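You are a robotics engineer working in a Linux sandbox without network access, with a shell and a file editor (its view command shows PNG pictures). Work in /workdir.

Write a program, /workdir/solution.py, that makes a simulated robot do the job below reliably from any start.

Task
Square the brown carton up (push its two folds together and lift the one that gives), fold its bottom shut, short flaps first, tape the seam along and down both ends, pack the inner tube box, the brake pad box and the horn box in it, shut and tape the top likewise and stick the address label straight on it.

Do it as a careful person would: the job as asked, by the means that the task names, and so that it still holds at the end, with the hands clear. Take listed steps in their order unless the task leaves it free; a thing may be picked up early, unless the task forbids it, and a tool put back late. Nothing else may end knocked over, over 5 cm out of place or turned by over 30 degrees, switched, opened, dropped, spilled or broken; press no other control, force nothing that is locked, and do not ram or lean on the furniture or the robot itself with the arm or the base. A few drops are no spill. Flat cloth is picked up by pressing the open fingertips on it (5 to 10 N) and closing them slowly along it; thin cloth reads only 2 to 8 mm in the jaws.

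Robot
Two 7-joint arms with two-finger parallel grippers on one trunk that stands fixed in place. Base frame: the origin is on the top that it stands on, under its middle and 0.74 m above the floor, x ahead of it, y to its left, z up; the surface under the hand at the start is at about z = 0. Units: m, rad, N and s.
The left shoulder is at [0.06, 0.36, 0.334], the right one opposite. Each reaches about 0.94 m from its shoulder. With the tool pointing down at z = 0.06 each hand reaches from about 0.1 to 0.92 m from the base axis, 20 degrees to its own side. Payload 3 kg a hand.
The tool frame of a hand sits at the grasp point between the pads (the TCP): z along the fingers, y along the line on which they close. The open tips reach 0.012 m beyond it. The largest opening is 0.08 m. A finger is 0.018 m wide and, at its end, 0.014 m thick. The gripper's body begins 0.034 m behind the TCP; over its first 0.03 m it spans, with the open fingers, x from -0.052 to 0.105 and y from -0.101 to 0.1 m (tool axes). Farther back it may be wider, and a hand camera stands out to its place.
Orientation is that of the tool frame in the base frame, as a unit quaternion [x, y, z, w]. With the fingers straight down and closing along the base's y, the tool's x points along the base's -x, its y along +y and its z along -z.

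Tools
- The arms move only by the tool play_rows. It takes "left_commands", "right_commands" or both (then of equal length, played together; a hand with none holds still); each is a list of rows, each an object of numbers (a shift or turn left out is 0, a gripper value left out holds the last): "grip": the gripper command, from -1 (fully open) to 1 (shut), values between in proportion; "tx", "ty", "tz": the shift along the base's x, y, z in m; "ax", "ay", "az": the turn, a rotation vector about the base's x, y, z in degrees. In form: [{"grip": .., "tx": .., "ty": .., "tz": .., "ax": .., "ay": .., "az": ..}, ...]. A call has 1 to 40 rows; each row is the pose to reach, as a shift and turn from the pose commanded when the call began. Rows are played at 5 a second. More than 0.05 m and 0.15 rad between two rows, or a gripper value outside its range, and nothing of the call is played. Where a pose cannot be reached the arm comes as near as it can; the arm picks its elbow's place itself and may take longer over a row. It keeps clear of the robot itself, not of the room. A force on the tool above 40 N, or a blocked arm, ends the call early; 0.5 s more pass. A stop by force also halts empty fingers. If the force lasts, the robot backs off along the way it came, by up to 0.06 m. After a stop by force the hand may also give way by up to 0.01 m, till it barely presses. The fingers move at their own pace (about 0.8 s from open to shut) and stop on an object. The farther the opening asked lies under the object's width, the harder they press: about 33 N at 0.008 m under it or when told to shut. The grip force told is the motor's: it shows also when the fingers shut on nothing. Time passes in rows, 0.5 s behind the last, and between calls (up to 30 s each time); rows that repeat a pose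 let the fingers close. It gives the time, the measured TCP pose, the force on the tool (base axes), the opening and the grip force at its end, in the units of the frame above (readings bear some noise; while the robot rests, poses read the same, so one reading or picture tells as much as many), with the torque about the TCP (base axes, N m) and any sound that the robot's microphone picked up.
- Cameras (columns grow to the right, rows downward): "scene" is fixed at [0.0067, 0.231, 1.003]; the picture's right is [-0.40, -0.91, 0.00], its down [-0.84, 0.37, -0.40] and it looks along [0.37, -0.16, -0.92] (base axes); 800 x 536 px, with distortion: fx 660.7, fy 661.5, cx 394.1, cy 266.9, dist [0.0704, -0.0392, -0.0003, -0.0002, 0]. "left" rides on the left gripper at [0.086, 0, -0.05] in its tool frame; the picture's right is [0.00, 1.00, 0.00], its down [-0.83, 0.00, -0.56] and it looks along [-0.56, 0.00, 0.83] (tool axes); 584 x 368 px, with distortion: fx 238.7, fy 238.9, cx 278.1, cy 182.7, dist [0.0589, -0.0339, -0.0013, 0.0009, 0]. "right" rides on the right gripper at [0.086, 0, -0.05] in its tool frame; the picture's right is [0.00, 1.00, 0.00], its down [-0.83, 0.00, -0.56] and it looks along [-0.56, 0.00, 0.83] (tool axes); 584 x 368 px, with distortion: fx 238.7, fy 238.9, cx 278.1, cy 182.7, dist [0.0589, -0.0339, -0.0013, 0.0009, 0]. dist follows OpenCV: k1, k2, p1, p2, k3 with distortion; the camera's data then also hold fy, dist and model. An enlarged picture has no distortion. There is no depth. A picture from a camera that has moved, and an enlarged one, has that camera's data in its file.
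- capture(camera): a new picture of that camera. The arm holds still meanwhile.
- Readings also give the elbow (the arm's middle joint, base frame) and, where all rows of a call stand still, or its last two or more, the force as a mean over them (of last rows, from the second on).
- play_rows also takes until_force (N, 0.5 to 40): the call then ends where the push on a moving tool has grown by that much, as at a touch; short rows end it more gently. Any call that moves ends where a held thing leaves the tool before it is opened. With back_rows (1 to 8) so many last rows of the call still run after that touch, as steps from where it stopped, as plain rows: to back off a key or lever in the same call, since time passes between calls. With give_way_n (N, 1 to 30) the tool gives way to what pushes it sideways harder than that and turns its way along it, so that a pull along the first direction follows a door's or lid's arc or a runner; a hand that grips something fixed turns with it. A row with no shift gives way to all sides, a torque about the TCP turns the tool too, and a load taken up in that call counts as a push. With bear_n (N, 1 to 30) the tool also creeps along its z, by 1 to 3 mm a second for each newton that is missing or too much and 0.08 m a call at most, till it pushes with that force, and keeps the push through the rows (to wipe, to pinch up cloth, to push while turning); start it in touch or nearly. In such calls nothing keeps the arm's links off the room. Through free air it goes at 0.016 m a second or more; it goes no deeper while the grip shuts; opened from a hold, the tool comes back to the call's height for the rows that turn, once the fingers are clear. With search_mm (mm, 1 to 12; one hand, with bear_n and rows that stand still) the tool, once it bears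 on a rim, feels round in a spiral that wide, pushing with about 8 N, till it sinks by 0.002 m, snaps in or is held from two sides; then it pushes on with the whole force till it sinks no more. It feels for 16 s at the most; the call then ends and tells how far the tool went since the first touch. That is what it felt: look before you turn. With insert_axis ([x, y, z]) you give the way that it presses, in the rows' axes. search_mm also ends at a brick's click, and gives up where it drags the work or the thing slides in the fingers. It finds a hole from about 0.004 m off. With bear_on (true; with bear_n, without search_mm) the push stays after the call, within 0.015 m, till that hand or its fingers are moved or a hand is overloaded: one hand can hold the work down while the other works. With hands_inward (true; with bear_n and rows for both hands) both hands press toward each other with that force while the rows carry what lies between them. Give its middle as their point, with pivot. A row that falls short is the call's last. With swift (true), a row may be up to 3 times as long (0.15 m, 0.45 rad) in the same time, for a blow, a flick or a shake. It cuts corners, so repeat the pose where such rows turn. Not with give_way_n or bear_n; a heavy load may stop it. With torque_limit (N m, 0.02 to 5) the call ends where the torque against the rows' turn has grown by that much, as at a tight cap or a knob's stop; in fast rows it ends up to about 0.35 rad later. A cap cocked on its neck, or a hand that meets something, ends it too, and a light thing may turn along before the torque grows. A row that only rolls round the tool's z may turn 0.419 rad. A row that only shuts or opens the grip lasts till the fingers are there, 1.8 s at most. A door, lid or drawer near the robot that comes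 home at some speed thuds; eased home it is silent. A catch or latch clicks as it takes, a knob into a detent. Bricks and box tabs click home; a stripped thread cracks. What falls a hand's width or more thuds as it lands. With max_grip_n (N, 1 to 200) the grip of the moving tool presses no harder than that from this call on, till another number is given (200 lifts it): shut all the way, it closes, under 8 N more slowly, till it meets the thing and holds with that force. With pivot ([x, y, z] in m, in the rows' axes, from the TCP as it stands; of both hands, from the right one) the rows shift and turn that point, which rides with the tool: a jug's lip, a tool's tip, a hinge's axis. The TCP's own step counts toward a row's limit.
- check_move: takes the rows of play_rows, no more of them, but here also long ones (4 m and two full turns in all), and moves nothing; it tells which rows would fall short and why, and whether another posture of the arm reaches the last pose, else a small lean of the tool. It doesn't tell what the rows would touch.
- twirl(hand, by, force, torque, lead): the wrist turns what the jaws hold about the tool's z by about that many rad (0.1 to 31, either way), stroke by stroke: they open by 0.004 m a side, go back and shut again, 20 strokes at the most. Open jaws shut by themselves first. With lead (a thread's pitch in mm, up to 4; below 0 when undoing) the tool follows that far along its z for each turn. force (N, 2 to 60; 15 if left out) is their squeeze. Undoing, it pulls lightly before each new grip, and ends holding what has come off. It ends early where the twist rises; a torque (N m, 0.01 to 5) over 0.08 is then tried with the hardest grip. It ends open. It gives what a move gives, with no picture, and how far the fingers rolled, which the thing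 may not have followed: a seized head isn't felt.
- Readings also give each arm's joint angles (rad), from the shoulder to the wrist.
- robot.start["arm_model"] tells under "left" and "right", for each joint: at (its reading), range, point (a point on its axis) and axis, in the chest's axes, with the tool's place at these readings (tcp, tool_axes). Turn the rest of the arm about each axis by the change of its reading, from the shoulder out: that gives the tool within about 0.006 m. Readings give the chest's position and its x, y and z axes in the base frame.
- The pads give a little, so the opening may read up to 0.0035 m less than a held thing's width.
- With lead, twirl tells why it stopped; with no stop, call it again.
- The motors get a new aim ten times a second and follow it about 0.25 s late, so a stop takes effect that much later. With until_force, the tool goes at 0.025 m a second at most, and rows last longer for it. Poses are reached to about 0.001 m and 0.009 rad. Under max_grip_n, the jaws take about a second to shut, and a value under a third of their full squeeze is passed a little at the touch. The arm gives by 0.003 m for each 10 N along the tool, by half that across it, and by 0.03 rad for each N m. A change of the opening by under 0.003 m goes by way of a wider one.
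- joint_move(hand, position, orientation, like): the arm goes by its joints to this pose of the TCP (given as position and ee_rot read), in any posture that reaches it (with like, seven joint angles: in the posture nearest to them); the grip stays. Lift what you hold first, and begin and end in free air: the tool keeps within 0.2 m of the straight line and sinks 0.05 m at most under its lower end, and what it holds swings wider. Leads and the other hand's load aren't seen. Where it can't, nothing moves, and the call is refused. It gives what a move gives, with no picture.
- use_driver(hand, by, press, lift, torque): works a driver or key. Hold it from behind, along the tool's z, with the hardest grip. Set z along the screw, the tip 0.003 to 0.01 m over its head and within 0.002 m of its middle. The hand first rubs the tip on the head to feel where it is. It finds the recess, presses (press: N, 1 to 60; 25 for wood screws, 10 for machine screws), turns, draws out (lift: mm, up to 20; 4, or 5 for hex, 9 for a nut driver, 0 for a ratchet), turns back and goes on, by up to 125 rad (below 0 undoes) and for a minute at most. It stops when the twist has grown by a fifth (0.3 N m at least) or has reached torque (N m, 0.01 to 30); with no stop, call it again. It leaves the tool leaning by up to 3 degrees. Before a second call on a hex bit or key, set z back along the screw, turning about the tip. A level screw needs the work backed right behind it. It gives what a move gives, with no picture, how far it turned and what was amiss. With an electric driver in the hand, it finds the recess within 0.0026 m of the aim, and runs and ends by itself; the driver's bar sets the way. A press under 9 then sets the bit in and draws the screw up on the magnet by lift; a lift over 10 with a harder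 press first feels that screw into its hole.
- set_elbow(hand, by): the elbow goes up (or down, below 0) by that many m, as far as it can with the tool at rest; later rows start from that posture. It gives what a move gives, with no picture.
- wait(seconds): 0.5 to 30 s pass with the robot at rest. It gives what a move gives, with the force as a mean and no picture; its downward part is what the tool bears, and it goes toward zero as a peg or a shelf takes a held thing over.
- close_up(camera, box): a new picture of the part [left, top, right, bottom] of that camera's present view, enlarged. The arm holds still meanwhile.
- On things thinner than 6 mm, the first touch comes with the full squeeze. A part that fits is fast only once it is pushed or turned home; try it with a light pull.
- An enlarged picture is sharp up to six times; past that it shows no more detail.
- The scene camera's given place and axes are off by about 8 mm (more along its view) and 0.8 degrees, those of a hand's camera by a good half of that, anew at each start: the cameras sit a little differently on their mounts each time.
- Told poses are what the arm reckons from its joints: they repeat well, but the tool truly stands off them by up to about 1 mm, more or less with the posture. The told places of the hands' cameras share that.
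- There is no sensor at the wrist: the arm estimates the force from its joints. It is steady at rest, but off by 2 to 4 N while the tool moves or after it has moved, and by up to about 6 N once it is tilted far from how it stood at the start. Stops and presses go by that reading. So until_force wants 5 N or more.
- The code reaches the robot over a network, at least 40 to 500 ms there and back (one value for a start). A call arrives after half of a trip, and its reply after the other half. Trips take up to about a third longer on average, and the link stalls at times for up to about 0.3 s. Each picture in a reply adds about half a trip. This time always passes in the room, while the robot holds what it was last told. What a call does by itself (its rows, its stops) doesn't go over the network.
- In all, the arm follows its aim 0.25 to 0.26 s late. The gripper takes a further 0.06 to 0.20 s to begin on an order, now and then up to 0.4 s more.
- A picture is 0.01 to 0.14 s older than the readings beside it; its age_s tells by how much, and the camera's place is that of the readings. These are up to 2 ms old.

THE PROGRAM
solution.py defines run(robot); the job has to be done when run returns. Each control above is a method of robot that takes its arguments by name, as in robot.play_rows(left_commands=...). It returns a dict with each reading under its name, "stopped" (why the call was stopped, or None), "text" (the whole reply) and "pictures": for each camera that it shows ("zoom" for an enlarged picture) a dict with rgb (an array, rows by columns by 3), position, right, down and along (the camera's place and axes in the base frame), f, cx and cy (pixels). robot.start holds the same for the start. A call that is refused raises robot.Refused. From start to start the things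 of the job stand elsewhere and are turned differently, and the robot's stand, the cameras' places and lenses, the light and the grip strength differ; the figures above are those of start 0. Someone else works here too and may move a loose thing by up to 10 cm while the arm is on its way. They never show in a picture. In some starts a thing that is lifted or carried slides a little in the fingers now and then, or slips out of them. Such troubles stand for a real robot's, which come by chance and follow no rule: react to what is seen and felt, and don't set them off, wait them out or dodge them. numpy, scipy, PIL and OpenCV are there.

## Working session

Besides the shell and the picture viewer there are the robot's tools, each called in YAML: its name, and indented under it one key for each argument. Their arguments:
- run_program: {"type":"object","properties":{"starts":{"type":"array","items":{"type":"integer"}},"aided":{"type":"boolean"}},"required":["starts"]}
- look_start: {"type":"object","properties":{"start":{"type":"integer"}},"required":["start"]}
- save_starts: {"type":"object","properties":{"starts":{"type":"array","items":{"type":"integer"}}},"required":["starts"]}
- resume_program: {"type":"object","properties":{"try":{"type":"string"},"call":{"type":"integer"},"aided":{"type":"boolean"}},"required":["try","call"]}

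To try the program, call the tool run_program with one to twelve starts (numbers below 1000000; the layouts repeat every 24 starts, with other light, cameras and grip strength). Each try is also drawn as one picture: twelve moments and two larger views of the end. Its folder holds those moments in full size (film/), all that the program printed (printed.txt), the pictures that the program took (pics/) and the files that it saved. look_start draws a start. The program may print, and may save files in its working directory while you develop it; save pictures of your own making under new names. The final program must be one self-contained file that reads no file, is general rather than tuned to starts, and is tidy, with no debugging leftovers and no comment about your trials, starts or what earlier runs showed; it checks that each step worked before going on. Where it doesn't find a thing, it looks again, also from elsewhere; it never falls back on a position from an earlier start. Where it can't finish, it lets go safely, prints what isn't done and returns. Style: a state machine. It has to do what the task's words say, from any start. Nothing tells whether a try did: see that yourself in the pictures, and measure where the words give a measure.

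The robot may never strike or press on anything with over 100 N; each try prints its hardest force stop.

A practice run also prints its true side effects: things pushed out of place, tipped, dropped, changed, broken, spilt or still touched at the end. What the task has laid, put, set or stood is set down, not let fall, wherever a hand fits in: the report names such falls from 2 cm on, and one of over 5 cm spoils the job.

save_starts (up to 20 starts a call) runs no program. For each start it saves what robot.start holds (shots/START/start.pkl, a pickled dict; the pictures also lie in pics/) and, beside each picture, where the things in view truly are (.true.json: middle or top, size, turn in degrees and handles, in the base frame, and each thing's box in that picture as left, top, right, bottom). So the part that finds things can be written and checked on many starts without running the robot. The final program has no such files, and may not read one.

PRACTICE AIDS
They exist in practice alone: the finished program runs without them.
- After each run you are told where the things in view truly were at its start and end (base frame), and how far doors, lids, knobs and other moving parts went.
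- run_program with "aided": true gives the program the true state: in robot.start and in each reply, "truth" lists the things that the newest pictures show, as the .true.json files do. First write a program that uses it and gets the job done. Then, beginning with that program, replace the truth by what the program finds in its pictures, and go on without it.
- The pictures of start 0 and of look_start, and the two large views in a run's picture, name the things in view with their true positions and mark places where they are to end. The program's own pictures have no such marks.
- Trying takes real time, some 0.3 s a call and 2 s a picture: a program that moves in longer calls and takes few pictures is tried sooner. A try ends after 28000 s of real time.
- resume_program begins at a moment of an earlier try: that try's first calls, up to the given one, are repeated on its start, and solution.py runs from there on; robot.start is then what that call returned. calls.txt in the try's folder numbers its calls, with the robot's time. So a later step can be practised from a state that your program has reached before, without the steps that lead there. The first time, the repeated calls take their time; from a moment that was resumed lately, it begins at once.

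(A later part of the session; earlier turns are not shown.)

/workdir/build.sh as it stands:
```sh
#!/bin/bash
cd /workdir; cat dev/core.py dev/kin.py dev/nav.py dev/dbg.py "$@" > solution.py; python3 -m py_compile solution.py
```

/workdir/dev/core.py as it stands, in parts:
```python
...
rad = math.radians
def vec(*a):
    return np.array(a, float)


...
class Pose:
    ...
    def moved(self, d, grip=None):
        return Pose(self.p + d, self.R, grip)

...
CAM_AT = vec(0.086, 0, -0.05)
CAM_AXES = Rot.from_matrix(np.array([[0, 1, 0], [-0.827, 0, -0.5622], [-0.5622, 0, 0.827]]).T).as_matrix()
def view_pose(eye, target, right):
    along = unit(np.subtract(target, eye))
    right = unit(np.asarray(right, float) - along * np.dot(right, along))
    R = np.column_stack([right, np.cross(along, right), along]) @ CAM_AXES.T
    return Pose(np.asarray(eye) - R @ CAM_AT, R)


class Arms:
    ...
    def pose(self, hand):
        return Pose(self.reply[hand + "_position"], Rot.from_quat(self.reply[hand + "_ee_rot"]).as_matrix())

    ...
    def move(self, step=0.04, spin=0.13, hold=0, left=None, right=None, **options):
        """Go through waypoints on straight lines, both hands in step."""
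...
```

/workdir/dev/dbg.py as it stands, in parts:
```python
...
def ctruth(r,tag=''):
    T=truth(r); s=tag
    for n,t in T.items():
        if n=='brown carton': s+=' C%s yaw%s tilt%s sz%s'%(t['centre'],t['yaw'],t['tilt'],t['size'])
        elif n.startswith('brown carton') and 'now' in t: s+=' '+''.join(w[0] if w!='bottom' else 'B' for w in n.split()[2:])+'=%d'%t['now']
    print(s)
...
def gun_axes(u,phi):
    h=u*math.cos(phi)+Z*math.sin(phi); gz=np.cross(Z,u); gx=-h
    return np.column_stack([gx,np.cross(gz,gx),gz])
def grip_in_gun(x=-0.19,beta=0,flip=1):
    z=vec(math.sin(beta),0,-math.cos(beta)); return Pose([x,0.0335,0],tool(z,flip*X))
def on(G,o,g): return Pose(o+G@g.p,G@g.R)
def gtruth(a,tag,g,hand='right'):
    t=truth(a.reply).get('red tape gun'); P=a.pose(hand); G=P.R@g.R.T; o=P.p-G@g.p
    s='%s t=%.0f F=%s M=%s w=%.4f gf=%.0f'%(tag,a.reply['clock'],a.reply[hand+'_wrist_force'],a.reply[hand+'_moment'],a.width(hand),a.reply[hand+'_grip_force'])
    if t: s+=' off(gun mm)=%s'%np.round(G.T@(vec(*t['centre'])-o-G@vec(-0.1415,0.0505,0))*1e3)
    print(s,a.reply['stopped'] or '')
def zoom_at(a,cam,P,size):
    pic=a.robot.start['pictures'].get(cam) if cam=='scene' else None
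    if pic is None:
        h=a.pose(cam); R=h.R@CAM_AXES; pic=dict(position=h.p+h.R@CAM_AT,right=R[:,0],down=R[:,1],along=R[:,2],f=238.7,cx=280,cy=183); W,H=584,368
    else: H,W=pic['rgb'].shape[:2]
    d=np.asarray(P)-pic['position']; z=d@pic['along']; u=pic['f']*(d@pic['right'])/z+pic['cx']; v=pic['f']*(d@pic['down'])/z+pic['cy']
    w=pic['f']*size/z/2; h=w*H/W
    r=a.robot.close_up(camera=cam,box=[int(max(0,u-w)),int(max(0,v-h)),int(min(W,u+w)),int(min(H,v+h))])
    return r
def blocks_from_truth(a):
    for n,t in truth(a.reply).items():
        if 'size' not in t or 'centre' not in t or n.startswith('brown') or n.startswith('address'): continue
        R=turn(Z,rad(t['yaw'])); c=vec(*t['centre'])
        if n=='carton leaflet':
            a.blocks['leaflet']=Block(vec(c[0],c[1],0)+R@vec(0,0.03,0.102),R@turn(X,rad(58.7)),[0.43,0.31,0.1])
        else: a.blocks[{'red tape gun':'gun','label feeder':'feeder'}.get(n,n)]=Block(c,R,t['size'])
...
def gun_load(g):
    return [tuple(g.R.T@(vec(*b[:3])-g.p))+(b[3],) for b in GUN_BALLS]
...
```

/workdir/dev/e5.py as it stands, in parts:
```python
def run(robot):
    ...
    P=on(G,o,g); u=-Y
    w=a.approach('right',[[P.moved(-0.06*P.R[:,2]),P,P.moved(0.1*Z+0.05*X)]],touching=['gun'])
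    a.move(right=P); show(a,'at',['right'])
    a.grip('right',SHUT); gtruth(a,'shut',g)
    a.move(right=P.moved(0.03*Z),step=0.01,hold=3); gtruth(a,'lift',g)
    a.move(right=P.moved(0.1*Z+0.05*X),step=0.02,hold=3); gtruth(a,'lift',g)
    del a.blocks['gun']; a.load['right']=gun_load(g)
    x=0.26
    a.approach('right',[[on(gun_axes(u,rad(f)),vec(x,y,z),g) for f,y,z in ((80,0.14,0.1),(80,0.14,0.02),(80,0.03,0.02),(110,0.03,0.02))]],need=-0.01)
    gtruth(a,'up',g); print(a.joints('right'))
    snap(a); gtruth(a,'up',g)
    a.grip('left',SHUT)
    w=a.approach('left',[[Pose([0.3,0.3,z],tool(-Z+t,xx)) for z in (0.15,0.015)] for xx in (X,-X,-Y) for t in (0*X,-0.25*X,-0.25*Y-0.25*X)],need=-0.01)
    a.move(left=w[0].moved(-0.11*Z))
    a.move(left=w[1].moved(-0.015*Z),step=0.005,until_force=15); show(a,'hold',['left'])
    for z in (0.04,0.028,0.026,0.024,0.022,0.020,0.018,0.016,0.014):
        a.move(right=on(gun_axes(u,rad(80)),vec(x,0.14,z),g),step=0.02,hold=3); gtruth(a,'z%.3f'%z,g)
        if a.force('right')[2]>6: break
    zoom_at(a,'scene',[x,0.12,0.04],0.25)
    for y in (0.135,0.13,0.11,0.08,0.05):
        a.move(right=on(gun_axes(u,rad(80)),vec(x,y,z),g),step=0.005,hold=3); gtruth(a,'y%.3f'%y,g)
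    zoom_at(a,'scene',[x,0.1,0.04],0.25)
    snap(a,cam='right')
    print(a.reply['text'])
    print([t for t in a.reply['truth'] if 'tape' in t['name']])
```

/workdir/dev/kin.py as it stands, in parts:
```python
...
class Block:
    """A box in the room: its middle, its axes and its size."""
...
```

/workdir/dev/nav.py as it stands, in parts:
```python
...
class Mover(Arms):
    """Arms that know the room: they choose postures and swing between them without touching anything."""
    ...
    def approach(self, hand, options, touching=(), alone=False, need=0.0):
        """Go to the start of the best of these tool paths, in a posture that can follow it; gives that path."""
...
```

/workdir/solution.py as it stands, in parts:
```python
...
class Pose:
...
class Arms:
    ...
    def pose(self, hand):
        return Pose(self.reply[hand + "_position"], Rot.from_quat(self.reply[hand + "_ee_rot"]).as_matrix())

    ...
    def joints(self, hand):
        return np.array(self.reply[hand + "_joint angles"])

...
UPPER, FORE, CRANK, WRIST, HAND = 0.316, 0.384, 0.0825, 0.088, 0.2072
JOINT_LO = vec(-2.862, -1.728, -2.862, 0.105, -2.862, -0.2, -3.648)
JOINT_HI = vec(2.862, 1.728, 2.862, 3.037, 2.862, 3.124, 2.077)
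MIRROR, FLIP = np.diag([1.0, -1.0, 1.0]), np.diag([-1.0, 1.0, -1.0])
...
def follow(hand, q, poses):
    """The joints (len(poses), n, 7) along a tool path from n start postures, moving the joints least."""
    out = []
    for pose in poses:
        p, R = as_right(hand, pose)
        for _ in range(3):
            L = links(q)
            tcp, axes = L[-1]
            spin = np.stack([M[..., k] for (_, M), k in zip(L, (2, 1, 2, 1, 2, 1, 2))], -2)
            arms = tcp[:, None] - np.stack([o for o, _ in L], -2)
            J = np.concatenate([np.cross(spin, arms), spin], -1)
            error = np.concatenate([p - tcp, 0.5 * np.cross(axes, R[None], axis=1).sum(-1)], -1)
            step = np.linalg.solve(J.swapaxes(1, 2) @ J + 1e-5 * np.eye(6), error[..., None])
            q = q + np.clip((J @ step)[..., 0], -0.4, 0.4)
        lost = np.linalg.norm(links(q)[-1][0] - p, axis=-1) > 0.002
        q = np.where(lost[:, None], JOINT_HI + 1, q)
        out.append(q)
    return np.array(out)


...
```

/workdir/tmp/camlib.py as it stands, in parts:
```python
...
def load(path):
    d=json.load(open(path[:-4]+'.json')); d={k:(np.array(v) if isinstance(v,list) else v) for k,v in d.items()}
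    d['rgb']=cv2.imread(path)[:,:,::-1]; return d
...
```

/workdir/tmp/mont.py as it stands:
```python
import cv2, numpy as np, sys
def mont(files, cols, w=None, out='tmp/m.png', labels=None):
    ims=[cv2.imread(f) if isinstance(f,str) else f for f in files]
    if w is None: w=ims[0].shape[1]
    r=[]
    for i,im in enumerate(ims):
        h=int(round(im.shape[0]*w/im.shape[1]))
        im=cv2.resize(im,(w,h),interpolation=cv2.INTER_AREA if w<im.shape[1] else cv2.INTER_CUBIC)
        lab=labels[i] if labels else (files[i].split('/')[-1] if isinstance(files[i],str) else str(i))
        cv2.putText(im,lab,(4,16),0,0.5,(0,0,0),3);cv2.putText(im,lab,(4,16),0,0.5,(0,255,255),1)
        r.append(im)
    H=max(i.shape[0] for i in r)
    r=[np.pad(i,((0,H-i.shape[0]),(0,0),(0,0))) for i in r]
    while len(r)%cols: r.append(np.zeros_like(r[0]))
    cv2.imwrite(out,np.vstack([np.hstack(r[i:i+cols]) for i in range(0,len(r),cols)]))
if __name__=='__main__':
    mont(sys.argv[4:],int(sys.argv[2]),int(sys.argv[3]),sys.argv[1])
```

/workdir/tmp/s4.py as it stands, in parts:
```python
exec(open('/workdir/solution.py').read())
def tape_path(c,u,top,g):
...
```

```bash
cd /workdir; cat > tmp/dry.py <<'E'
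"""Kinematic dry run of solution.py: python3 tmp/dry.py START"""
import sys,pickle,json,glob,numpy as np
g={'__name__':'sol'}; exec(compile(open('/workdir/solution.py').read(),'solution.py','exec'),g)
Rot=g['Rot']; Pose=g['Pose']
GUNS={}
class Robot:
    class Refused(Exception): pass
    def __init__(s,n):
        s.start=pickle.load(open('/workdir/shots/%d/start.pkl'%n,'rb')); T={}
        for f in glob.glob('/workdir/shots/%d/pics/*.true.json'%n):
            for t in json.load(open(f))['things']: T[t['name']]=t
        s.start['truth']=list(T.values()); s.q={h:np.array(s.start[h+'_joint angles']) for h in g['HANDS']}; s.t=0; s.w={h:.08 for h in s.q}
        s.cmd={h:g['forward'](h,s.q[h]) for h in s.q}
    def rep(s,**k):
        r=dict(s.start); r.update(stopped=None,text='',clock=s.t)
        for h in s.q:
            P=g['forward'](h,s.q[h]); r[h+'_position']=P.p.tolist(); r[h+'_ee_rot']=Rot.from_matrix(P.R).as_quat().tolist(); r[h+'_joint angles']=s.q[h].tolist(); r[h+'_width']=s.w[h]
        r.update(k); return r
    def play_rows(s,left_commands=None,right_commands=None,swift=False,**o):
        extra={}
        for h,rows in (('left',left_commands),('right',right_commands)):
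            if not rows: continue
            assert len(rows)<=40
            c=s.cmd[h]; last=c
            for i,r in enumerate(rows):
                P=Pose(c.p+[r.get(k,0) for k in ('tx','ty','tz')],Rot.from_rotvec(np.radians([r.get(k,0) for k in ('ax','ay','az')])).as_matrix()@c.R)
                k=3 if swift else 1
                if np.linalg.norm(P.p-last.p)>0.05*k or np.linalg.norm(g['rotvec'](P.R@last.R.T))>0.15*k: raise s.Refused('row too long')
                q=g['follow'](h,s.q[h][None],[P])[0,0]
                if (q>g['JOINT_HI']).any() or (q<g['JOINT_LO']-[0,0,0,0,0,.376,0]).any():
                    extra[h+' hand out of reach']='row %d %s'%(i,np.round(q,2)); last=g['forward'](h,s.q[h]); break
                s.q[h]=q; last=P
                if 'grip' in r: s.w[h]=max(0.022*(r['grip']>0.9),(1-r['grip'])*.04)
            s.cmd[h]=last
        s.t+=0.2*len(left_commands or right_commands)+.5
        return s.rep(**extra)
    def joint_move(s,hand,position,orientation,like=None):
        P=Pose(position,Rot.from_quat(orientation).as_matrix()); Q=g['postures'](hand,P,0.01); like=s.q[hand] if like is None else like
        s.q[hand]=Q[np.linalg.norm(Q-like,axis=1).argmin()]; s.cmd[hand]=P; s.t+=3; return s.rep()
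    def __getattr__(s,n): return lambda **k:s.rep()
if __name__=='__main__':
    g['run'](Robot(int(sys.argv[1])))
E
python3 - <<'E'
s=open('/workdir/dev/e5.py').read()
s=s.replace("((80,0.14,0.1),(80,0.14,0.02),(80,0.03,0.02),(110,0.03,0.02))","((80,-0.06,0.1),(80,-0.06,0.02),(80,-0.17,0.02),(110,-0.17,0.02))").replace("Pose([0.3,0.3,z]","Pose([0.26,0.13,z]").replace("(x,0.14,z)","(x,-0.06,z)").replace("(0.135,0.13,0.11,0.08,0.05)","(-0.065,-0.07,-0.09,-0.12,-0.15)").replace("[x,0.12,0.04]","[x,-0.08,0.04]").replace("[x,0.1,0.04]","[x,-0.1,0.04]")
open('/workdir/dev/e5.py','w').write(s)
E
./build.sh dev/e5.py; python3 tmp/dry.py 22 2>&1 | cut -c1-150 | grep -v '^[zy]'
```

```text
approach right [-1.31 -1.09  1.6   2.96  1.36  1.26 -0.65] joints 15@0/6 self 32@2/6 pole 48@0/6
[at] t=3.9 | r p=[ 0.285 -0.391  0.031] err=[ 0. -0.  0.] f=[0.0, 0.0, 0.0] w=0.0800
shut t=5 F=[0.0, 0.0, 0.0] M=[0.0, 0.0, 0.0] w=0.0220 gf=0 off(gun mm)=[ 0. -0.  0.] 
lift t=6 F=[0.0, 0.0, 0.0] M=[0.0, 0.0, 0.0] w=0.0220 gf=0 off(gun mm)=[  0.  -0. -30.] 
lift t=8 F=[0.0, 0.0, 0.0] M=[0.0, 0.0, 0.0] w=0.0220 gf=0 off(gun mm)=[ -46.  -20. -100.] 
approach right [-0.26  0.64  0.88  2.12  0.59  2.04  0.55] leaflet 64@11/12 table 69@11/12 self 77@9/12
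up t=11 F=[0.0, 0.0, 0.0] M=[0.0, 0.0, 0.0] w=0.0220 gf=0 off(gun mm)=[ 154. -391.   74.] 
[-0.262  0.638  0.884  2.121  0.586  2.045  0.552]
 C[0.22, 0.058, 0.002] yaw-85.0 tilt0 sz[0.23, 0.101, 0.004] btf=0
up t=11 F=[0.0, 0.0, 0.0] M=[0.0, 0.0, 0.0] w=0.0220 gf=0 off(gun mm)=[ 154. -391.   74.] 
approach left [ 0.42 -0.35  0.39  2.96  0.81  0.68  0.07] other arm -11@0/5 horn box 11@4/5 joints 15@0/5
Traceback (most recent call last):
  File "/workdir/tmp/dry.py", line 42, in <module>
    g['run'](Robot(int(sys.argv[1])))
    ~~~~~~~~^^^^^^^^^^^^^^^^^^^^^^^^^
  File "solution.py", line 505, in run
    w=a.approach('left',[[Pose([0.26,0.13,z],tool(-Z+t,xx)) for z in (0.15,0.015)] for xx in (X,-X,-Y) for t in (0*X,-0.25*X,-0.25*Y-0.25*X)],need=-0.
  File "solution.py", line 431, in approach
    raise Trouble("out of the %s arm's reach" % hand)
sol.Trouble: out of the left arm's reach
```

```bash
cd /workdir; sed -i 's/Pose(\[0.26,0.13,z\]/Pose([0.24,0.13,z]/; s/for z in (0.15,0.015)\] for xx/for z in (0.12,0.015)] for xx/; s/-0.25\*Y-0.25\*X)\],need=-0.01/-0.25*Y-0.25*X,-0.3*Y)],need=-0.01/; s/w\[0\].moved(-0.11\*Z)/w[0].moved(-0.08*Z)/' dev/e5.py; ./build.sh dev/e5.py; python3 tmp/dry.py 22 2>&1 | cut -c1-150 | grep -v '^[zy]' | tail -8
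```

```text
  File "/workdir/tmp/dry.py", line 42, in <module>
    g['run'](Robot(int(sys.argv[1])))
    ~~~~~~~~^^^^^^^^^^^^^^^^^^^^^^^^^
  File "solution.py", line 505, in run
    w=a.approach('left',[[Pose([0.24,0.13,z],tool(-Z+t,xx)) for z in (0.12,0.015)] for xx in (X,-X,-Y) for t in (0*X,-0.25*X,-0.25*Y-0.25*X,-0.3*Y)],n
  File "solution.py", line 431, in approach
    raise Trouble("out of the %s arm's reach" % hand)
sol.Trouble: out of the left arm's reach
```

```bash
cd /workdir; python3 tmp/dry.py 22 2>&1 | grep approach; python3 - <<'E'
s=open('/workdir/dev/e5.py').read()
s=s.replace("w=a.approach('left',","del a.blocks['horn box'],a.blocks['inner tube box']\n    w=a.approach('left',")
open('/workdir/dev/e5.py','w').write(s)
E
./build.sh dev/e5.py; python3 tmp/dry.py 22 2>&1 | grep approach
```

```text
approach right [-1.31 -1.09  1.6   2.96  1.36  1.26 -0.65] joints 15@0/6 self 32@2/6 pole 48@0/6
approach right [-0.26  0.64  0.88  2.12  0.59  2.04  0.55] leaflet 64@11/12 table 69@11/12 self 77@9/12
approach left [ 0.45 -0.26  0.45  2.99  0.96  0.56 -0.01] other arm -10@0/4 inner tube box -1@3/4 joints 9@0/4
    w=a.approach('left',[[Pose([0.24,0.13,z],tool(-Z+t,xx)) for z in (0.12,0.015)] for xx in (X,-X,-Y) for t in (0*X,-0.25*X,-0.25*Y-0.25*X,-0.3*Y)],need=-0.01)
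  File "solution.py", line 431, in approach
approach right [-1.31 -1.09  1.6   2.96  1.36  1.26 -0.65] joints 15@0/6 self 32@2/6 pole 48@0/6
approach right [-0.26  0.64  0.88  2.12  0.59  2.04  0.55] leaflet 64@11/12 table 69@11/12 self 77@9/12
approach left [ 0.45 -0.26  0.45  2.99  0.96  0.56 -0.01] other arm -10@0/4 joints 9@0/4 self 37@1/4
    w=a.approach('left',[[Pose([0.24,0.13,z],tool(-Z+t,xx)) for z in (0.12,0.015)] for xx in (X,-X,-Y) for t in (0*X,-0.25*X,-0.25*Y-0.25*X,-0.3*Y)],need=-0.01)
  File "solution.py", line 431, in approach
```

```bash
cd /workdir; sed -i 's/Pose(\[0.24,0.13,z\]/Pose([0.27,0.145,z]/; s/((80,-0.06,0.1),(80,-0.06,0.02)/((80,-0.08,0.1),(80,-0.08,0.02)/; s/(x,-0.06,z)/(x,-0.08,z)/; s/(-0.065,-0.07,-0.09,-0.12,-0.15)/(-0.085,-0.09,-0.11,-0.14,-0.17)/; s/del a.blocks\[.horn box.\],a.blocks\[.inner tube box.\]/pass/' dev/e5.py;  ./build.sh dev/e5.py; python3 tmp/dry.py 22 2>&1 | grep -a '^approach\|Trouble\|SHORT'
```

```text
approach right [-1.31 -1.09  1.6   2.96  1.36  1.26 -0.65] joints 15@0/6 self 32@2/6 pole 48@0/6
approach right [-0.28  0.6   0.86  2.15  0.57  2.07  0.51] leaflet 64@11/12 table 69@11/12 self 77@9/12
approach left [ 0.33 -0.19  0.46  2.9   0.44  0.64  0.39] horn box 10@3/4 other arm 12@0/4 joints 27@0/4
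```

run_program:
  starts: [22]
  aided: true

```text
start 22: the program ran to its end; ended at 39 s after 24 calls; force stops 0; side effects: pc carton left top is still touched; pc gun is still touched; picture: runs/017_start22/film.png
truly, at the start (base frame, m): brown carton middle [0.22, 0.058, 0.002], turned -85.0 degrees; inner tube box middle [0.179, 0.248, 0.025], turned 149.0 degrees; brown carton inside top [0.175, 0.053, 0.084], turned -85.0 degrees; brake pad box middle [0.304, 0.375, 0.015], turned 116.0 degrees; horn box middle [0.348, 0.226, 0.023], turned 169.0 degrees; address label middle [0.499, 0.255, 0.075], turned -103.0 degrees; red tape gun middle [0.334, -0.393, 0.029], turned -23.0 degrees; carton leaflet middle [0.641, -0.062, 0.133], turned -90.0 degrees; label feeder middle [0.524, 0.249, 0.038], turned -103.0 degrees; brown carton back top flap middle [0.325, -0.093, 0.011], turned to 0.0 degrees (shut 90.0, open 0.0)
truly, at the end (base frame, m): brown carton middle [0.22, 0.058, 0.002], turned -85.0 degrees; inner tube box middle [0.179, 0.248, 0.025], turned 149.0 degrees; brown carton inside top [0.175, 0.053, 0.084], turned -85.0 degrees; brake pad box middle [0.304, 0.375, 0.015], turned 116.0 degrees; horn box middle [0.348, 0.226, 0.023], turned 169.0 degrees; address label middle [0.499, 0.255, 0.075], turned -103.0 degrees; brown carton left top flap middle [0.304, 0.1, 0.009], turned to 0.3 degrees (shut 90.0, open 0.0); red tape gun middle [0.259, -0.144, 0.172], turned 91.0 degrees; brown carton left wall middle [0.217, 0.092, 0.009], turned to 2.0 degrees (shut 90.0, open 0.0); brown carton front top flap middle [0.311, 0.066, 0.002], turned to 0.1 degrees (shut 90.0, open 0.0); brown carton left bottom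 flap middle [0.13, 0.085, 0.009], turned to 0.0 degrees (shut 90.0, open 0.0); brown carton front bottom flap middle [0.129, 0.049, 0.002], turned to -0.0 degrees (shut 90.0, open 0.0); brown carton back wall middle [0.234, -0.102, 0.011], turned to 178.0 degrees (shut 90.0, open 0.0); brown carton back top flap middle [0.325, -0.093, 0.011], turned to 0.0 degrees (shut 90.0, open 0.0); brown carton back bottom flap middle [0.143, -0.11, 0.011], turned to 0.0 degrees (shut 90.0, open 0.0); label feeder middle [0.524, 0.249, 0.038], turned -103.0 degrees
truly, parts that move: brown carton back top flap turns from 90 (shut) to 0 (open) degrees: 0 at the start, 0 to 0 on the way, 0 at the end; brown carton back wall turns from 90 (shut) to 0 (open) degrees: 178 at the start, 178 to 178 on the way, 178 at the end; brown carton back bottom flap turns from 90 (shut) to 0 (open) degrees: 0 at the start, 0 to 0 on the way, 0 at the end; brown carton front top flap turns from 90 (shut) to 0 (open) degrees: 0 at the start, 0 to 0.1 on the way, 0.1 at the end; brown carton left wall turns from 90 (shut) to 0 (open) degrees: 2 at the start, 2 to 2 on the way, 2 at the end; brown carton left top flap turns from 90 (shut) to 0 (open) degrees: 0 at the start, 0 to 0.3 on the way, 0.3 at the end; brown carton front bottom flap turns from 90 (shut) to 0 (open) degrees: 0 at the start, 0 to 0 on the way, -0 at the end; brown carton left bottom flap turns from 90 (shut) to 0 (open) degrees: 0 at the start, 0 to 0 on the way, 0 at the end
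5 off(gun mm)=[ 0.  1. -1.] 
approach left [ 0.33 -0.19  0.46  2.9   0.44  0.64  0.39] horn box 10@3/4 other arm 12@0/4 joints 27@0/4
[hold] t=20.5 | l p=[0.27  0.145 0.023] err=[0. 0. 0.] f=[0.1, -1.2, 2.7] w=0.0000 STOP:stopped in row 5 (left hand): the force on the tool changed by as much as was asked; the commanded pose now lies on the row's line, as far along as the tool got
z0.040 t=23 F=[-0.6, -1.6, -0.9] M=[-0.25, -0.52, -0.17] w=0.0220 gf=36 off(gun mm)=[0. 1. 0.] 
z0.028 t=24 F=[-1.3, -1.0, -1.5] M=[-0.19, -0.51, 0.03] w=0.0220 gf=36 off(gun mm)=[-0.  0. -0.] 
z0.026 t=26 F=[-2.0, -1.6, -1.7] M=[-0.25, -0.55, -0.03] w=0.0220 gf=36 off(gun mm)=[ 0.  1. -0.] 
z0.024 t=27 F=[-2.3, -1.9, 2.8] M=[-0.27, -0.58, -0.08] w=0.0220 gf=36 off(gun mm)=[0. 1. 0.] 
z0.022 t=28 F=[-2.0, -2.1, 10.3] M=[-0.33, -0.61, -0.08] w=0.0220 gf=36 off(gun mm)=[0. 1. 0.] 
y-0.085 t=30 F=[-2.1, 0.5, 9.0] M=[-0.1, -0.26, -0.01] w=0.0220 gf=36 off(gun mm)=[ 0.  1. -0.] 
y-0.090 t=32 F=[-3.3, 1.8, 8.5] M=[-0.03, 0.0, 0.09] w=0.0220 gf=36 off(gun mm)=[ 0.  0. -0.] 
y-0.110 t=34 F=[-2.5, 1.1, 9.3] M=[0.0, -0.25, -0.01] w=0.0220 gf=36 off(gun mm)=[ 0.  0. -0.] 
y-0.140 t=36 F=[-1.1, 2.0, 10.6] M=[-0.07, -0.11, -0.02] w=0.0220 gf=36 off(gun mm)=[-0.  1. -0.] 
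y-0.170 t=39 F=[0.3, 0.5, 7.2] M=[-0.07, -0.39, 0.07] w=0.0220 gf=36 off(gun mm)=[ 0.  0. -0.] 
 C[0.22, 0.058, 0.002] yaw-85.0 tilt0 sz[0.23, 0.101, 0.004] ltf=0 lw=2 ftf=0 lBf=0 fBf=0 bw=178 btf=0 bBf=0
clock: 38.7
left_position: [0.2703, 0.1449, 0.0235]
left_ee_rot: [0.0, 0.993, -0.001, -0.122]
left_wrist_force: [1.0, 0.7, 4.7]
left_mean force: [0.96, 0.67, 4.64]
left_moment: [-0.06, 0.02, 0.2]
left_width: 0.0
left_grip_force: 24.9
left_joint angles: [0.302, 0.255, 0.429, 2.862, 0.251, 0.236, 0.478]
left_elbow: [0.195, 0.282, 0.6209]
right_position: [0.2613, -0.1691, 0.214]
right_ee_rot: [0.071, -0.627, -0.056, 0.773]
right_wrist_force: [0.3, 0.5, 7.2]
right_mean force: [0.44, 0.44, 7.11]
right_moment: [-0.07, -0.39, 0.07]
right_width: 0.022
right_grip_force: 35.6
right_joint angles: [-0.337, 0.656, 0.717, 2.241, 0.323, 2.025, 0.337]
right_elbow: [0.3062, -0.3891, 0.5459]
right joints allow a turn about the tool's z of: [2.094, -4.887]
chest position: [-0.0, -0.0001, 0.3341]
chest axes: [[1.0, 0.0, 0.0001], [0.0, 1.0, 0.0], [-0.0001, 0.0, 1.0]]
[{'name': 'red tape gun', 'centre': [0.259, -0.144, 0.172], 'size': [0.307, 0.125, 0.058], 'yaw': 90.0, 'tilt': 90, 'foot_top_z': [0.01, 0.335], 'handles': [[0.26, -0.178, 0.261]]}]
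```

```bash
cd /workdir; ls runs/017_start22/pics runs/017_start22/film; python3 tmp/mont.py tmp/m.png 2 700 runs/017_start22/pics/*zoom.png
```

```text
runs/017_start22/film:
00_0s.png
01_6s.png
02_6s.png
03_14s.png
04_14s.png
05_20s.png
06_20s.png
07_27s.png
08_34s.png
09_39s.png
10_39s.png
11_39s.png

runs/017_start22/pics:
000_left.json
000_left.png
000_right.json
000_right.png
000_scene.json
000_scene.png
009_scene.json
009_scene.png
021_zoom.json
021_zoom.png
028_zoom.json
028_zoom.png
030_right.json
030_right.png
```

View /workdir/tmp/m.png

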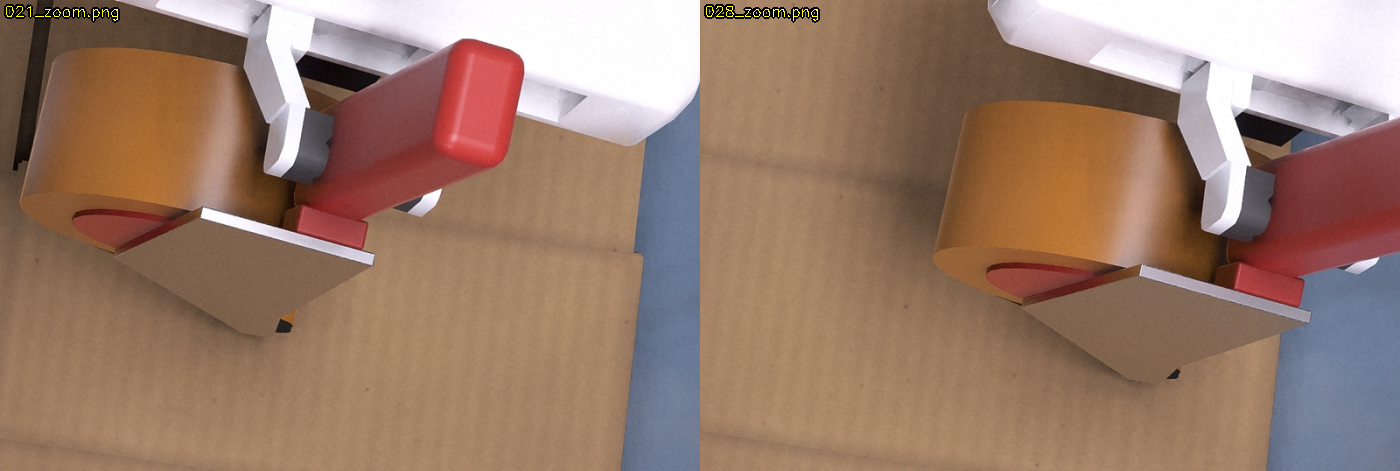

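```bash
cd /workdir; tail -5 runs/017_start22/calls.txt; cat > dev/e7.py <<'E'
def run(robot):
    a=Mover(robot)
    g=grip_in_gun(-0.187,rad(-12),-1); g.p[2]=0.002; u=-Y; x=0.26
    zoom_at(a,'left',[x,-0.13,0.03],0.25)
    for z in (0.025,0.03,0.04,0.06,0.09):
        a.move(right=on(gun_axes(u,rad(80)),vec(x,-0.17,z),g),step=0.005,hold=3); gtruth(a,'z%.3f'%z,g)
    zoom_at(a,'left',[x,-0.13,0.05],0.25)
    zoom_at(a,'scene',[x,-0.13,0.03],0.25)
E
./build.sh dev/e7.py
```

```text
20 33.7 s play_rows
21 36.2 s play_rows
22 38.7 s play_rows
23 38.9 s close_up
24 39.1 s capture
```

resume_program:
  try: "runs/017_start22"
  call: 24
  aided: true

```text
start 22: the program crashed; ended at 39 s after 1 calls; force stops 0; side effects: pc carton left top is still touched; pc gun is still touched; picture: runs/018_start22/film.png
truly, at the start (base frame, m): brown carton middle [0.22, 0.058, 0.002], turned -85.0 degrees; inner tube box middle [0.179, 0.248, 0.025], turned 149.0 degrees; brown carton inside top [0.175, 0.053, 0.084], turned -85.0 degrees; brake pad box middle [0.304, 0.375, 0.015], turned 116.0 degrees; horn box middle [0.348, 0.226, 0.023], turned 169.0 degrees; address label middle [0.499, 0.255, 0.075], turned -103.0 degrees; red tape gun middle [0.334, -0.393, 0.029], turned -23.0 degrees; carton leaflet middle [0.641, -0.062, 0.133], turned -90.0 degrees; label feeder middle [0.524, 0.249, 0.038], turned -103.0 degrees; brown carton back top flap middle [0.325, -0.093, 0.011], turned to 0.0 degrees (shut 90.0, open 0.0)
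truly, at the end (base frame, m): brown carton middle [0.22, 0.058, 0.002], turned -85.0 degrees; inner tube box middle [0.179, 0.248, 0.025], turned 149.0 degrees; brown carton inside top [0.175, 0.053, 0.084], turned -85.0 degrees; brake pad box middle [0.304, 0.375, 0.015], turned 116.0 degrees; horn box middle [0.348, 0.226, 0.023], turned 169.0 degrees; address label middle [0.499, 0.255, 0.075], turned -103.0 degrees; brown carton left top flap middle [0.304, 0.1, 0.009], turned to 0.3 degrees (shut 90.0, open 0.0); red tape gun middle [0.259, -0.144, 0.172], turned 91.0 degrees; brown carton left wall middle [0.217, 0.092, 0.009], turned to 2.0 degrees (shut 90.0, open 0.0); brown carton front top flap middle [0.311, 0.066, 0.002], turned to 0.1 degrees (shut 90.0, open 0.0); brown carton left bottom flap middle [0.13, 0.085, 0.009], turned to 0.0 degrees (shut 90.0, open 0.0); brown carton front bottom flap middle [0.129, 0.049, 0.002], turned to -0.0 degrees (shut 90.0, open 0.0); brown carton back wall middle [0.234, -0.102, 0.011], turned to 178.0 degrees (shut 90.0, open 0.0); brown carton back top flap middle [0.325, -0.093, 0.011], turned to 0.0 degrees (shut 90.0, open 0.0); brown carton back bottom flap middle [0.143, -0.11, 0.011], turned to 0.0 degrees (shut 90.0, open 0.0); label feeder middle [0.524, 0.249, 0.038], turned -103.0 degrees
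truly, parts that move: brown carton back top flap turns from 90 (shut) to 0 (open) degrees: 0 at the start, 0 to 0 on the way, 0 at the end; brown carton back wall turns from 90 (shut) to 0 (open) degrees: 178 at the start, 178 to 178 on the way, 178 at the end; brown carton back bottom flap turns from 90 (shut) to 0 (open) degrees: 0 at the start, 0 to 0 on the way, 0 at the end; brown carton front top flap turns from 90 (shut) to 0 (open) degrees: 0 at the start, 0 to 0.1 on the way, 0.1 at the end; brown carton left wall turns from 90 (shut) to 0 (open) degrees: 2 at the start, 2 to 2 on the way, 2 at the end; brown carton left top flap turns from 90 (shut) to 0 (open) degrees: 0 at the start, 0 to 0.3 on the way, 0.3 at the end; brown carton front bottom flap turns from 90 (shut) to 0 (open) degrees: 0 at the start, 0 to 0 on the way, -0 at the end; brown carton left bottom flap turns from 90 (shut) to 0 (open) degrees: 0 at the start, 0 to 0 on the way, 0 at the end
Traceback (most recent call last):
  File "solution.py", line 491, in run
    zoom_at(a,'left',[x,-0.13,0.03],0.25)
    ~~~~~~~^^^^^^^^^^^^^^^^^^^^^^^^^^^^^^
  File "solution.py", line 471, in zoom_at
    r=a.robot.close_up(camera=cam,box=[int(max(0,u-w)),int(max(0,v-h)),int(min(W,u+w)),int(min(H,v+h))])
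Refused: -164 is not a number from 0 to 584
```

```bash
cd /workdir; python3 - <<'E'
s=open('dev/dbg.py').read()
old=s[s.index("def zoom_at"):s.index("def blocks_from_truth")]
new='''SCENE={}
def zoom_at(a,cam,P,size):
    if cam=='scene':
        if not SCENE: SCENE.update(a.robot.start.get('pictures',{}).get(cam) or a.robot.capture(camera=cam)['pictures'][cam])
        pic=SCENE; H,W=pic['rgb'].shape[:2]
    else:
        h=a.pose(cam); R=h.R@CAM_AXES; pic=dict(position=h.p+h.R@CAM_AT,right=R[:,0],down=R[:,1],along=R[:,2],f=238.7,cx=280,cy=183); W,H=584,368
    d=np.asarray(P)-pic['position']; z=d@pic['along']; u=pic['f']*(d@pic['right'])/z+pic['cx']; v=pic['f']*(d@pic['down'])/z+pic['cy']
    w=pic['f']*size/z/2; h=w*H/W
    if z<0.02 or not (0<u<W and 0<v<H): return a.robot.capture(camera=cam)
    return a.robot.close_up(camera=cam,box=[int(max(0,u-w)),int(max(0,v-h)),int(min(W,u+w)),int(min(H,v+h))])
'''
open('dev/dbg.py','w').write(s.replace(old,new))
E
./build.sh dev/e7.py
```

```text
(no output)
```

resume_program:
  try: "runs/017_start22"
  call: 24
  aided: true

```text
start 22: the program ran to its end; ended at 49 s after 9 calls; force stops 0; side effects: pc carton left top is still touched; pc gun is still touched; picture: runs/019_start22/film.png
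truly, at the start (base frame, m): brown carton middle [0.22, 0.058, 0.002], turned -85.0 degrees; inner tube box middle [0.179, 0.248, 0.025], turned 149.0 degrees; brown carton inside top [0.175, 0.053, 0.084], turned -85.0 degrees; brake pad box middle [0.304, 0.375, 0.015], turned 116.0 degrees; horn box middle [0.348, 0.226, 0.023], turned 169.0 degrees; address label middle [0.499, 0.255, 0.075], turned -103.0 degrees; red tape gun middle [0.334, -0.393, 0.029], turned -23.0 degrees; carton leaflet middle [0.641, -0.062, 0.133], turned -90.0 degrees; label feeder middle [0.524, 0.249, 0.038], turned -103.0 degrees; brown carton back top flap middle [0.325, -0.093, 0.011], turned to 0.0 degrees (shut 90.0, open 0.0)
truly, at the end (base frame, m): brown carton middle [0.22, 0.058, 0.002], turned -85.0 degrees; inner tube box middle [0.179, 0.248, 0.025], turned 149.0 degrees; brown carton inside top [0.175, 0.054, 0.084], turned -85.0 degrees; brake pad box middle [0.304, 0.375, 0.015], turned 116.0 degrees; horn box middle [0.348, 0.226, 0.023], turned 169.0 degrees; address label middle [0.499, 0.255, 0.075], turned -103.0 degrees; brown carton left top flap middle [0.304, 0.1, 0.008], turned to 0.3 degrees (shut 90.0, open 0.0); red tape gun middle [0.261, -0.145, 0.235], turned 93.0 degrees; brown carton left wall middle [0.217, 0.093, 0.008], turned to 2.0 degrees (shut 90.0, open 0.0); brown carton front top flap middle [0.311, 0.066, 0.002], turned to 0.0 degrees (shut 90.0, open 0.0); brown carton left bottom flap middle [0.13, 0.085, 0.008], turned to 0.0 degrees (shut 90.0, open 0.0); brown carton front bottom flap middle [0.129, 0.049, 0.002], turned to -0.0 degrees (shut 90.0, open 0.0); brown carton back top flap middle [0.325, -0.093, 0.011], turned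 to 0.0 degrees (shut 90.0, open 0.0); brown carton back wall middle [0.234, -0.102, 0.011], turned to 178.0 degrees (shut 90.0, open 0.0); label feeder middle [0.524, 0.249, 0.038], turned -103.0 degrees; brown carton back bottom flap middle [0.143, -0.11, 0.011], turned to 0.0 degrees (shut 90.0, open 0.0)
truly, parts that move: brown carton back top flap turns from 90 (shut) to 0 (open) degrees: 0 at the start, 0 to 0 on the way, 0 at the end; brown carton left top flap turns from 90 (shut) to 0 (open) degrees: 0.3 at the start, 0.3 to 0.3 on the way, 0.3 at the end; brown carton left wall turns from 90 (shut) to 0 (open) degrees: 2 at the start, 2 to 2 on the way, 2 at the end; brown carton front top flap turns from 90 (shut) to 0 (open) degrees: 0.1 at the start, 0 to 0.1 on the way, 0 at the end; brown carton left bottom flap turns from 90 (shut) to 0 (open) degrees: 0 at the start, 0 to 0 on the way, 0 at the end; brown carton front bottom flap turns from 90 (shut) to 0 (open) degrees: -0 at the start, -0 to -0 on the way, -0 at the end; brown carton back wall turns from 90 (shut) to 0 (open) degrees: 178 at the start, 178 to 178 on the way, 178 at the end; brown carton back bottom flap turns from 90 (shut) to 0 (open) degrees: 0 at the start, 0 to 0 on the way, 0 at the end
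z0.025 t=41 F=[-0.1, 0.2, 7.5] M=[-0.15, -0.5, -0.01] w=0.0220 gf=36 off(gun mm)=[-0.  0. -0.] 
z0.030 t=42 F=[0.5, -0.9, -1.5] M=[-0.18, -0.49, -0.12] w=0.0220 gf=36 off(gun mm)=[ 0.  0. -0.] 
z0.040 t=44 F=[-0.2, -0.6, -2.1] M=[-0.29, -0.24, -0.16] w=0.0220 gf=36 off(gun mm)=[-0.  1. -0.] 
z0.060 t=46 F=[-0.6, 0.5, -1.4] M=[-0.26, -0.45, 0.09] w=0.0220 gf=36 off(gun mm)=[0. 1. 0.] 
z0.090 t=49 F=[0.5, -0.2, -1.6] M=[-0.28, -0.33, -0.33] w=0.0220 gf=36 off(gun mm)=[0. 1. 1.]
```

```bash
cd /workdir; ls runs/019_start22/pics/*.png; python3 tmp/mont.py tmp/m.png 2 700 $(ls runs/019_start22/pics/*.png | tail -4)
```

```text
runs/019_start22/pics/032_right.png
runs/019_start22/pics/033_left.png
runs/019_start22/pics/040_left.png
runs/019_start22/pics/041_scene.png
runs/019_start22/pics/042_zoom.png
```

View /workdir/tmp/m.png

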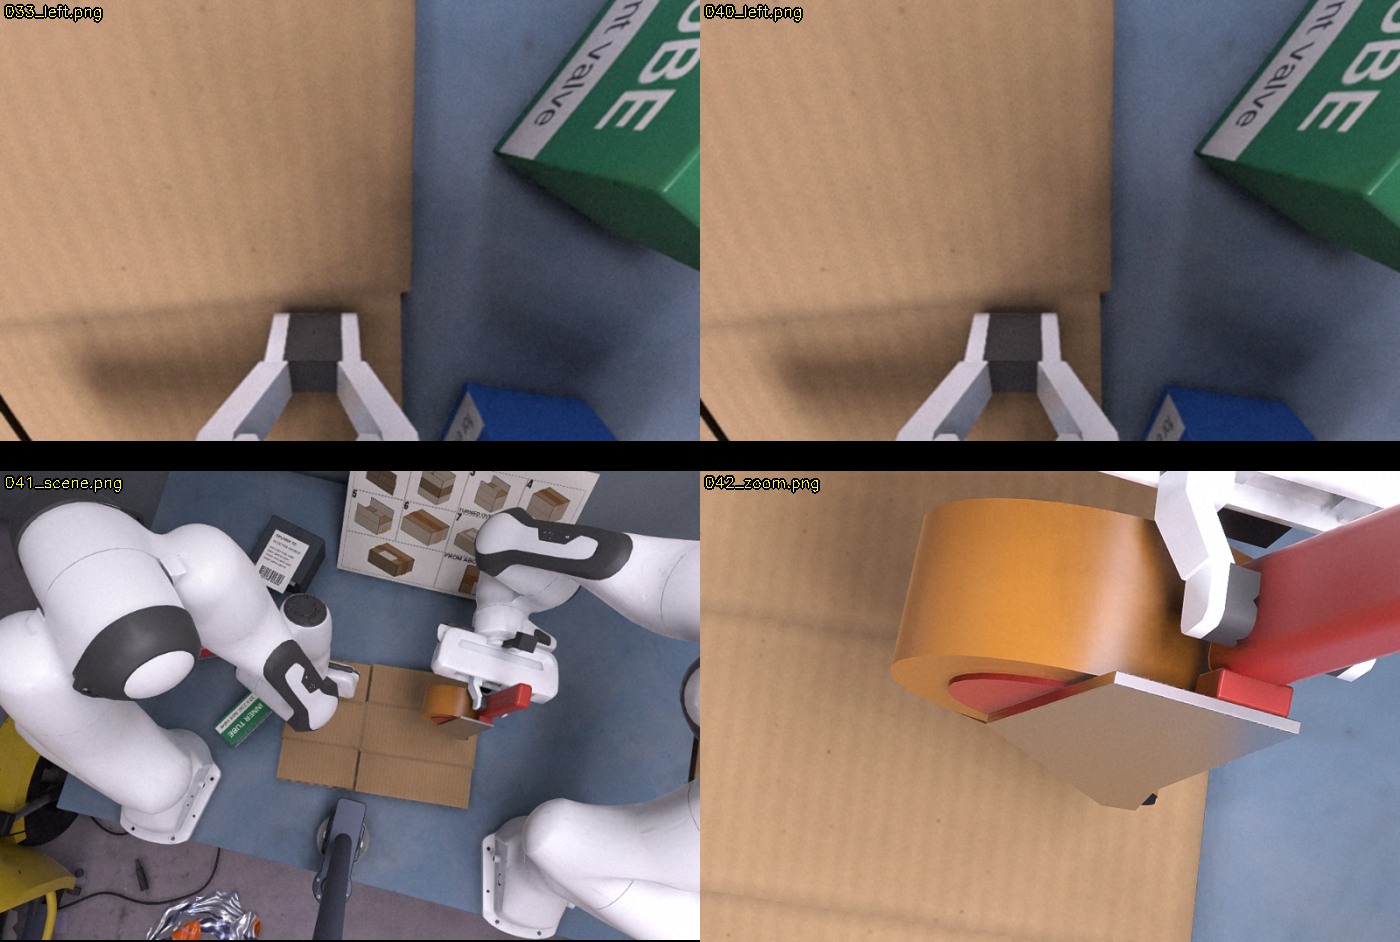

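```bash
cd /workdir; ls runs/004_start22/pics/*.png; python3 tmp/mont.py tmp/m.png 3 560 $(ls runs/004_start22/pics/*zoom.png | head -9)
```

```text
runs/004_start22/pics/000_left.png
runs/004_start22/pics/000_right.png
runs/004_start22/pics/000_scene.png
runs/004_start22/pics/005_right.png
runs/004_start22/pics/006_zoom.png
runs/004_start22/pics/009_right.png
runs/004_start22/pics/010_zoom.png
runs/004_start22/pics/012_right.png
runs/004_start22/pics/013_zoom.png
runs/004_start22/pics/016_right.png
runs/004_start22/pics/017_zoom.png
runs/004_start22/pics/020_right.png
runs/004_start22/pics/021_zoom.png
runs/004_start22/pics/023_right.png
runs/004_start22/pics/024_zoom.png
```

View /workdir/tmp/m.png

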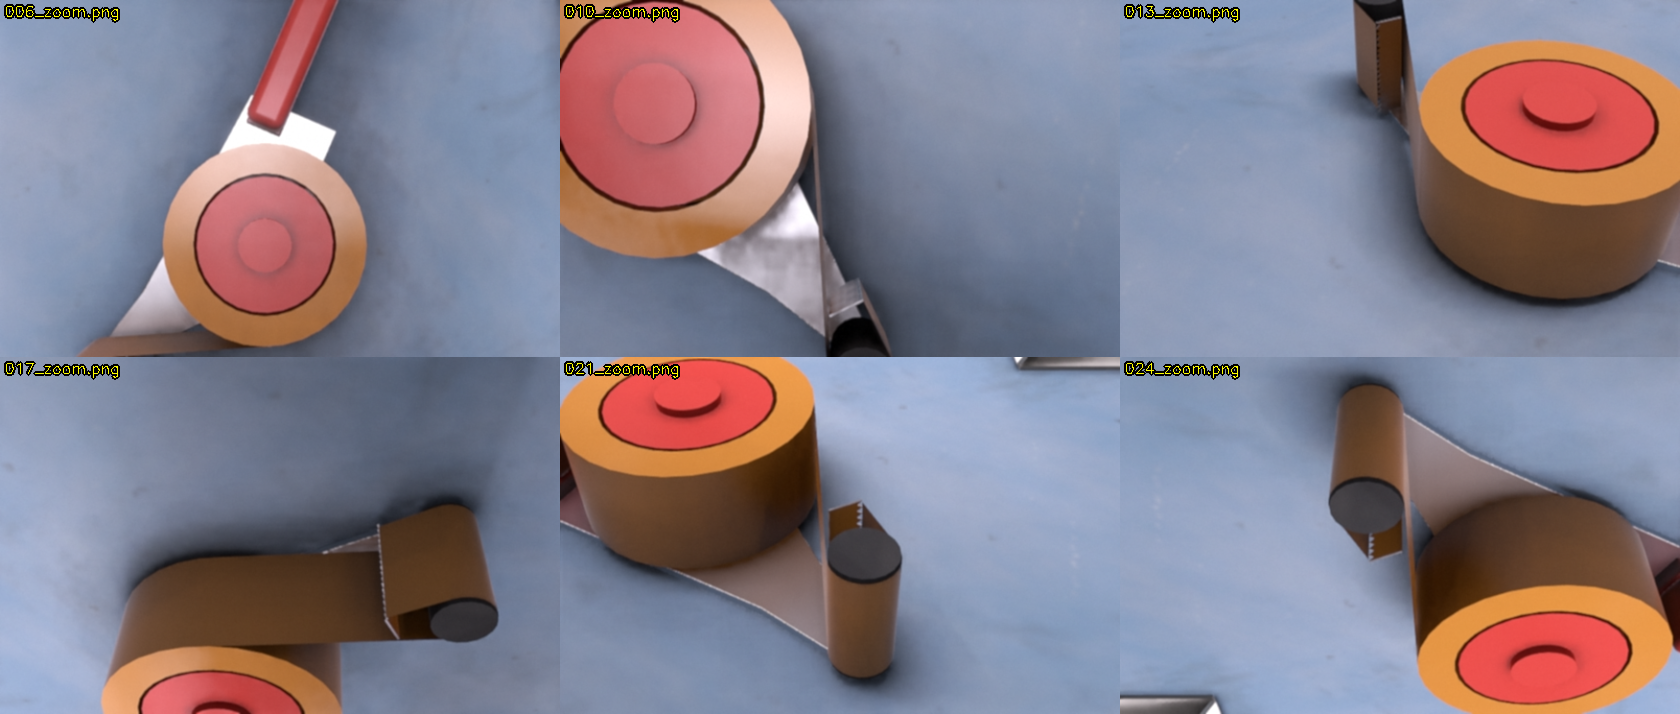

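```bash
cd /workdir; cat > dev/e7.py <<'E'
def run(robot):
    a=Mover(robot)
    a.blocks['horn']=Block([0.348,0.226,0.023],np.eye(3),[.08,.06,.046]); a.blocks['tube']=Block([0.179,0.248,0.025],np.eye(3),[.12,.1,.05])
    g=grip_in_gun(-0.187,rad(-12),-1); g.p[2]=0.002; u=-Y; x=0.26; a.load['right']=gun_load(g)
    a.move(left=a.aim['left'].moved(0.12*Z))
    a.move(right=on(gun_axes(u,rad(80)),vec(x,-0.17,0.06),g))
    a.approach('left',[[view_pose(e,[x,-0.1,0.02],np.cross(vec(x,-0.1,0.02)-e,Z)*s)] for e in (vec(0.3,0.14,0.16),vec(0.35,0.15,0.18),vec(0.2,0.14,0.18)) for s in (1,)])
    def extra():
        t=a.reply['text'].split('chest axes')[-1].split('\n')[1:]
        k=[k for k in a.reply if not k.startswith(('left_','right_','chest')) and k not in ('stopped','text','clock','truth','pictures')]
        return [ (q,a.reply[q]) for q in k if 'allow' not in q]
    for phi,y0 in ((45,-0.05),(20,-0.02)):
        G=gun_axes(u,rad(phi))
        a.move(right=on(G,vec(x,y0,0.06),g),hold=3); gtruth(a,'phi%d'%phi,g)
        for z in (0.028,0.024,0.021,0.018):
            a.move(right=on(G,vec(x,y0,z),g),step=0.02,hold=3); gtruth(a,'z%.3f'%z,g); print(extra(),end='')
        zoom_at(a,'left',[x,y0,0.03],0.2)
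        for y in (y0-0.01,y0-0.04,y0-0.08):
            a.move(right=on(G,vec(x,y,z),g),step=0.005,hold=3); gtruth(a,'y%.3f'%y,g); print(extra(),end='')
        zoom_at(a,'left',[x,y0-0.04,0.03],0.2)
        a.move(right=on(G,vec(x,y,0.06),g),step=0.005,hold=3); gtruth(a,'up',g); print(extra(),end='')
        zoom_at(a,'left',[x,y0-0.04,0.03],0.2); ctruth(a.reply)
E
./build.sh dev/e7.py
```

```text
(no output)
```

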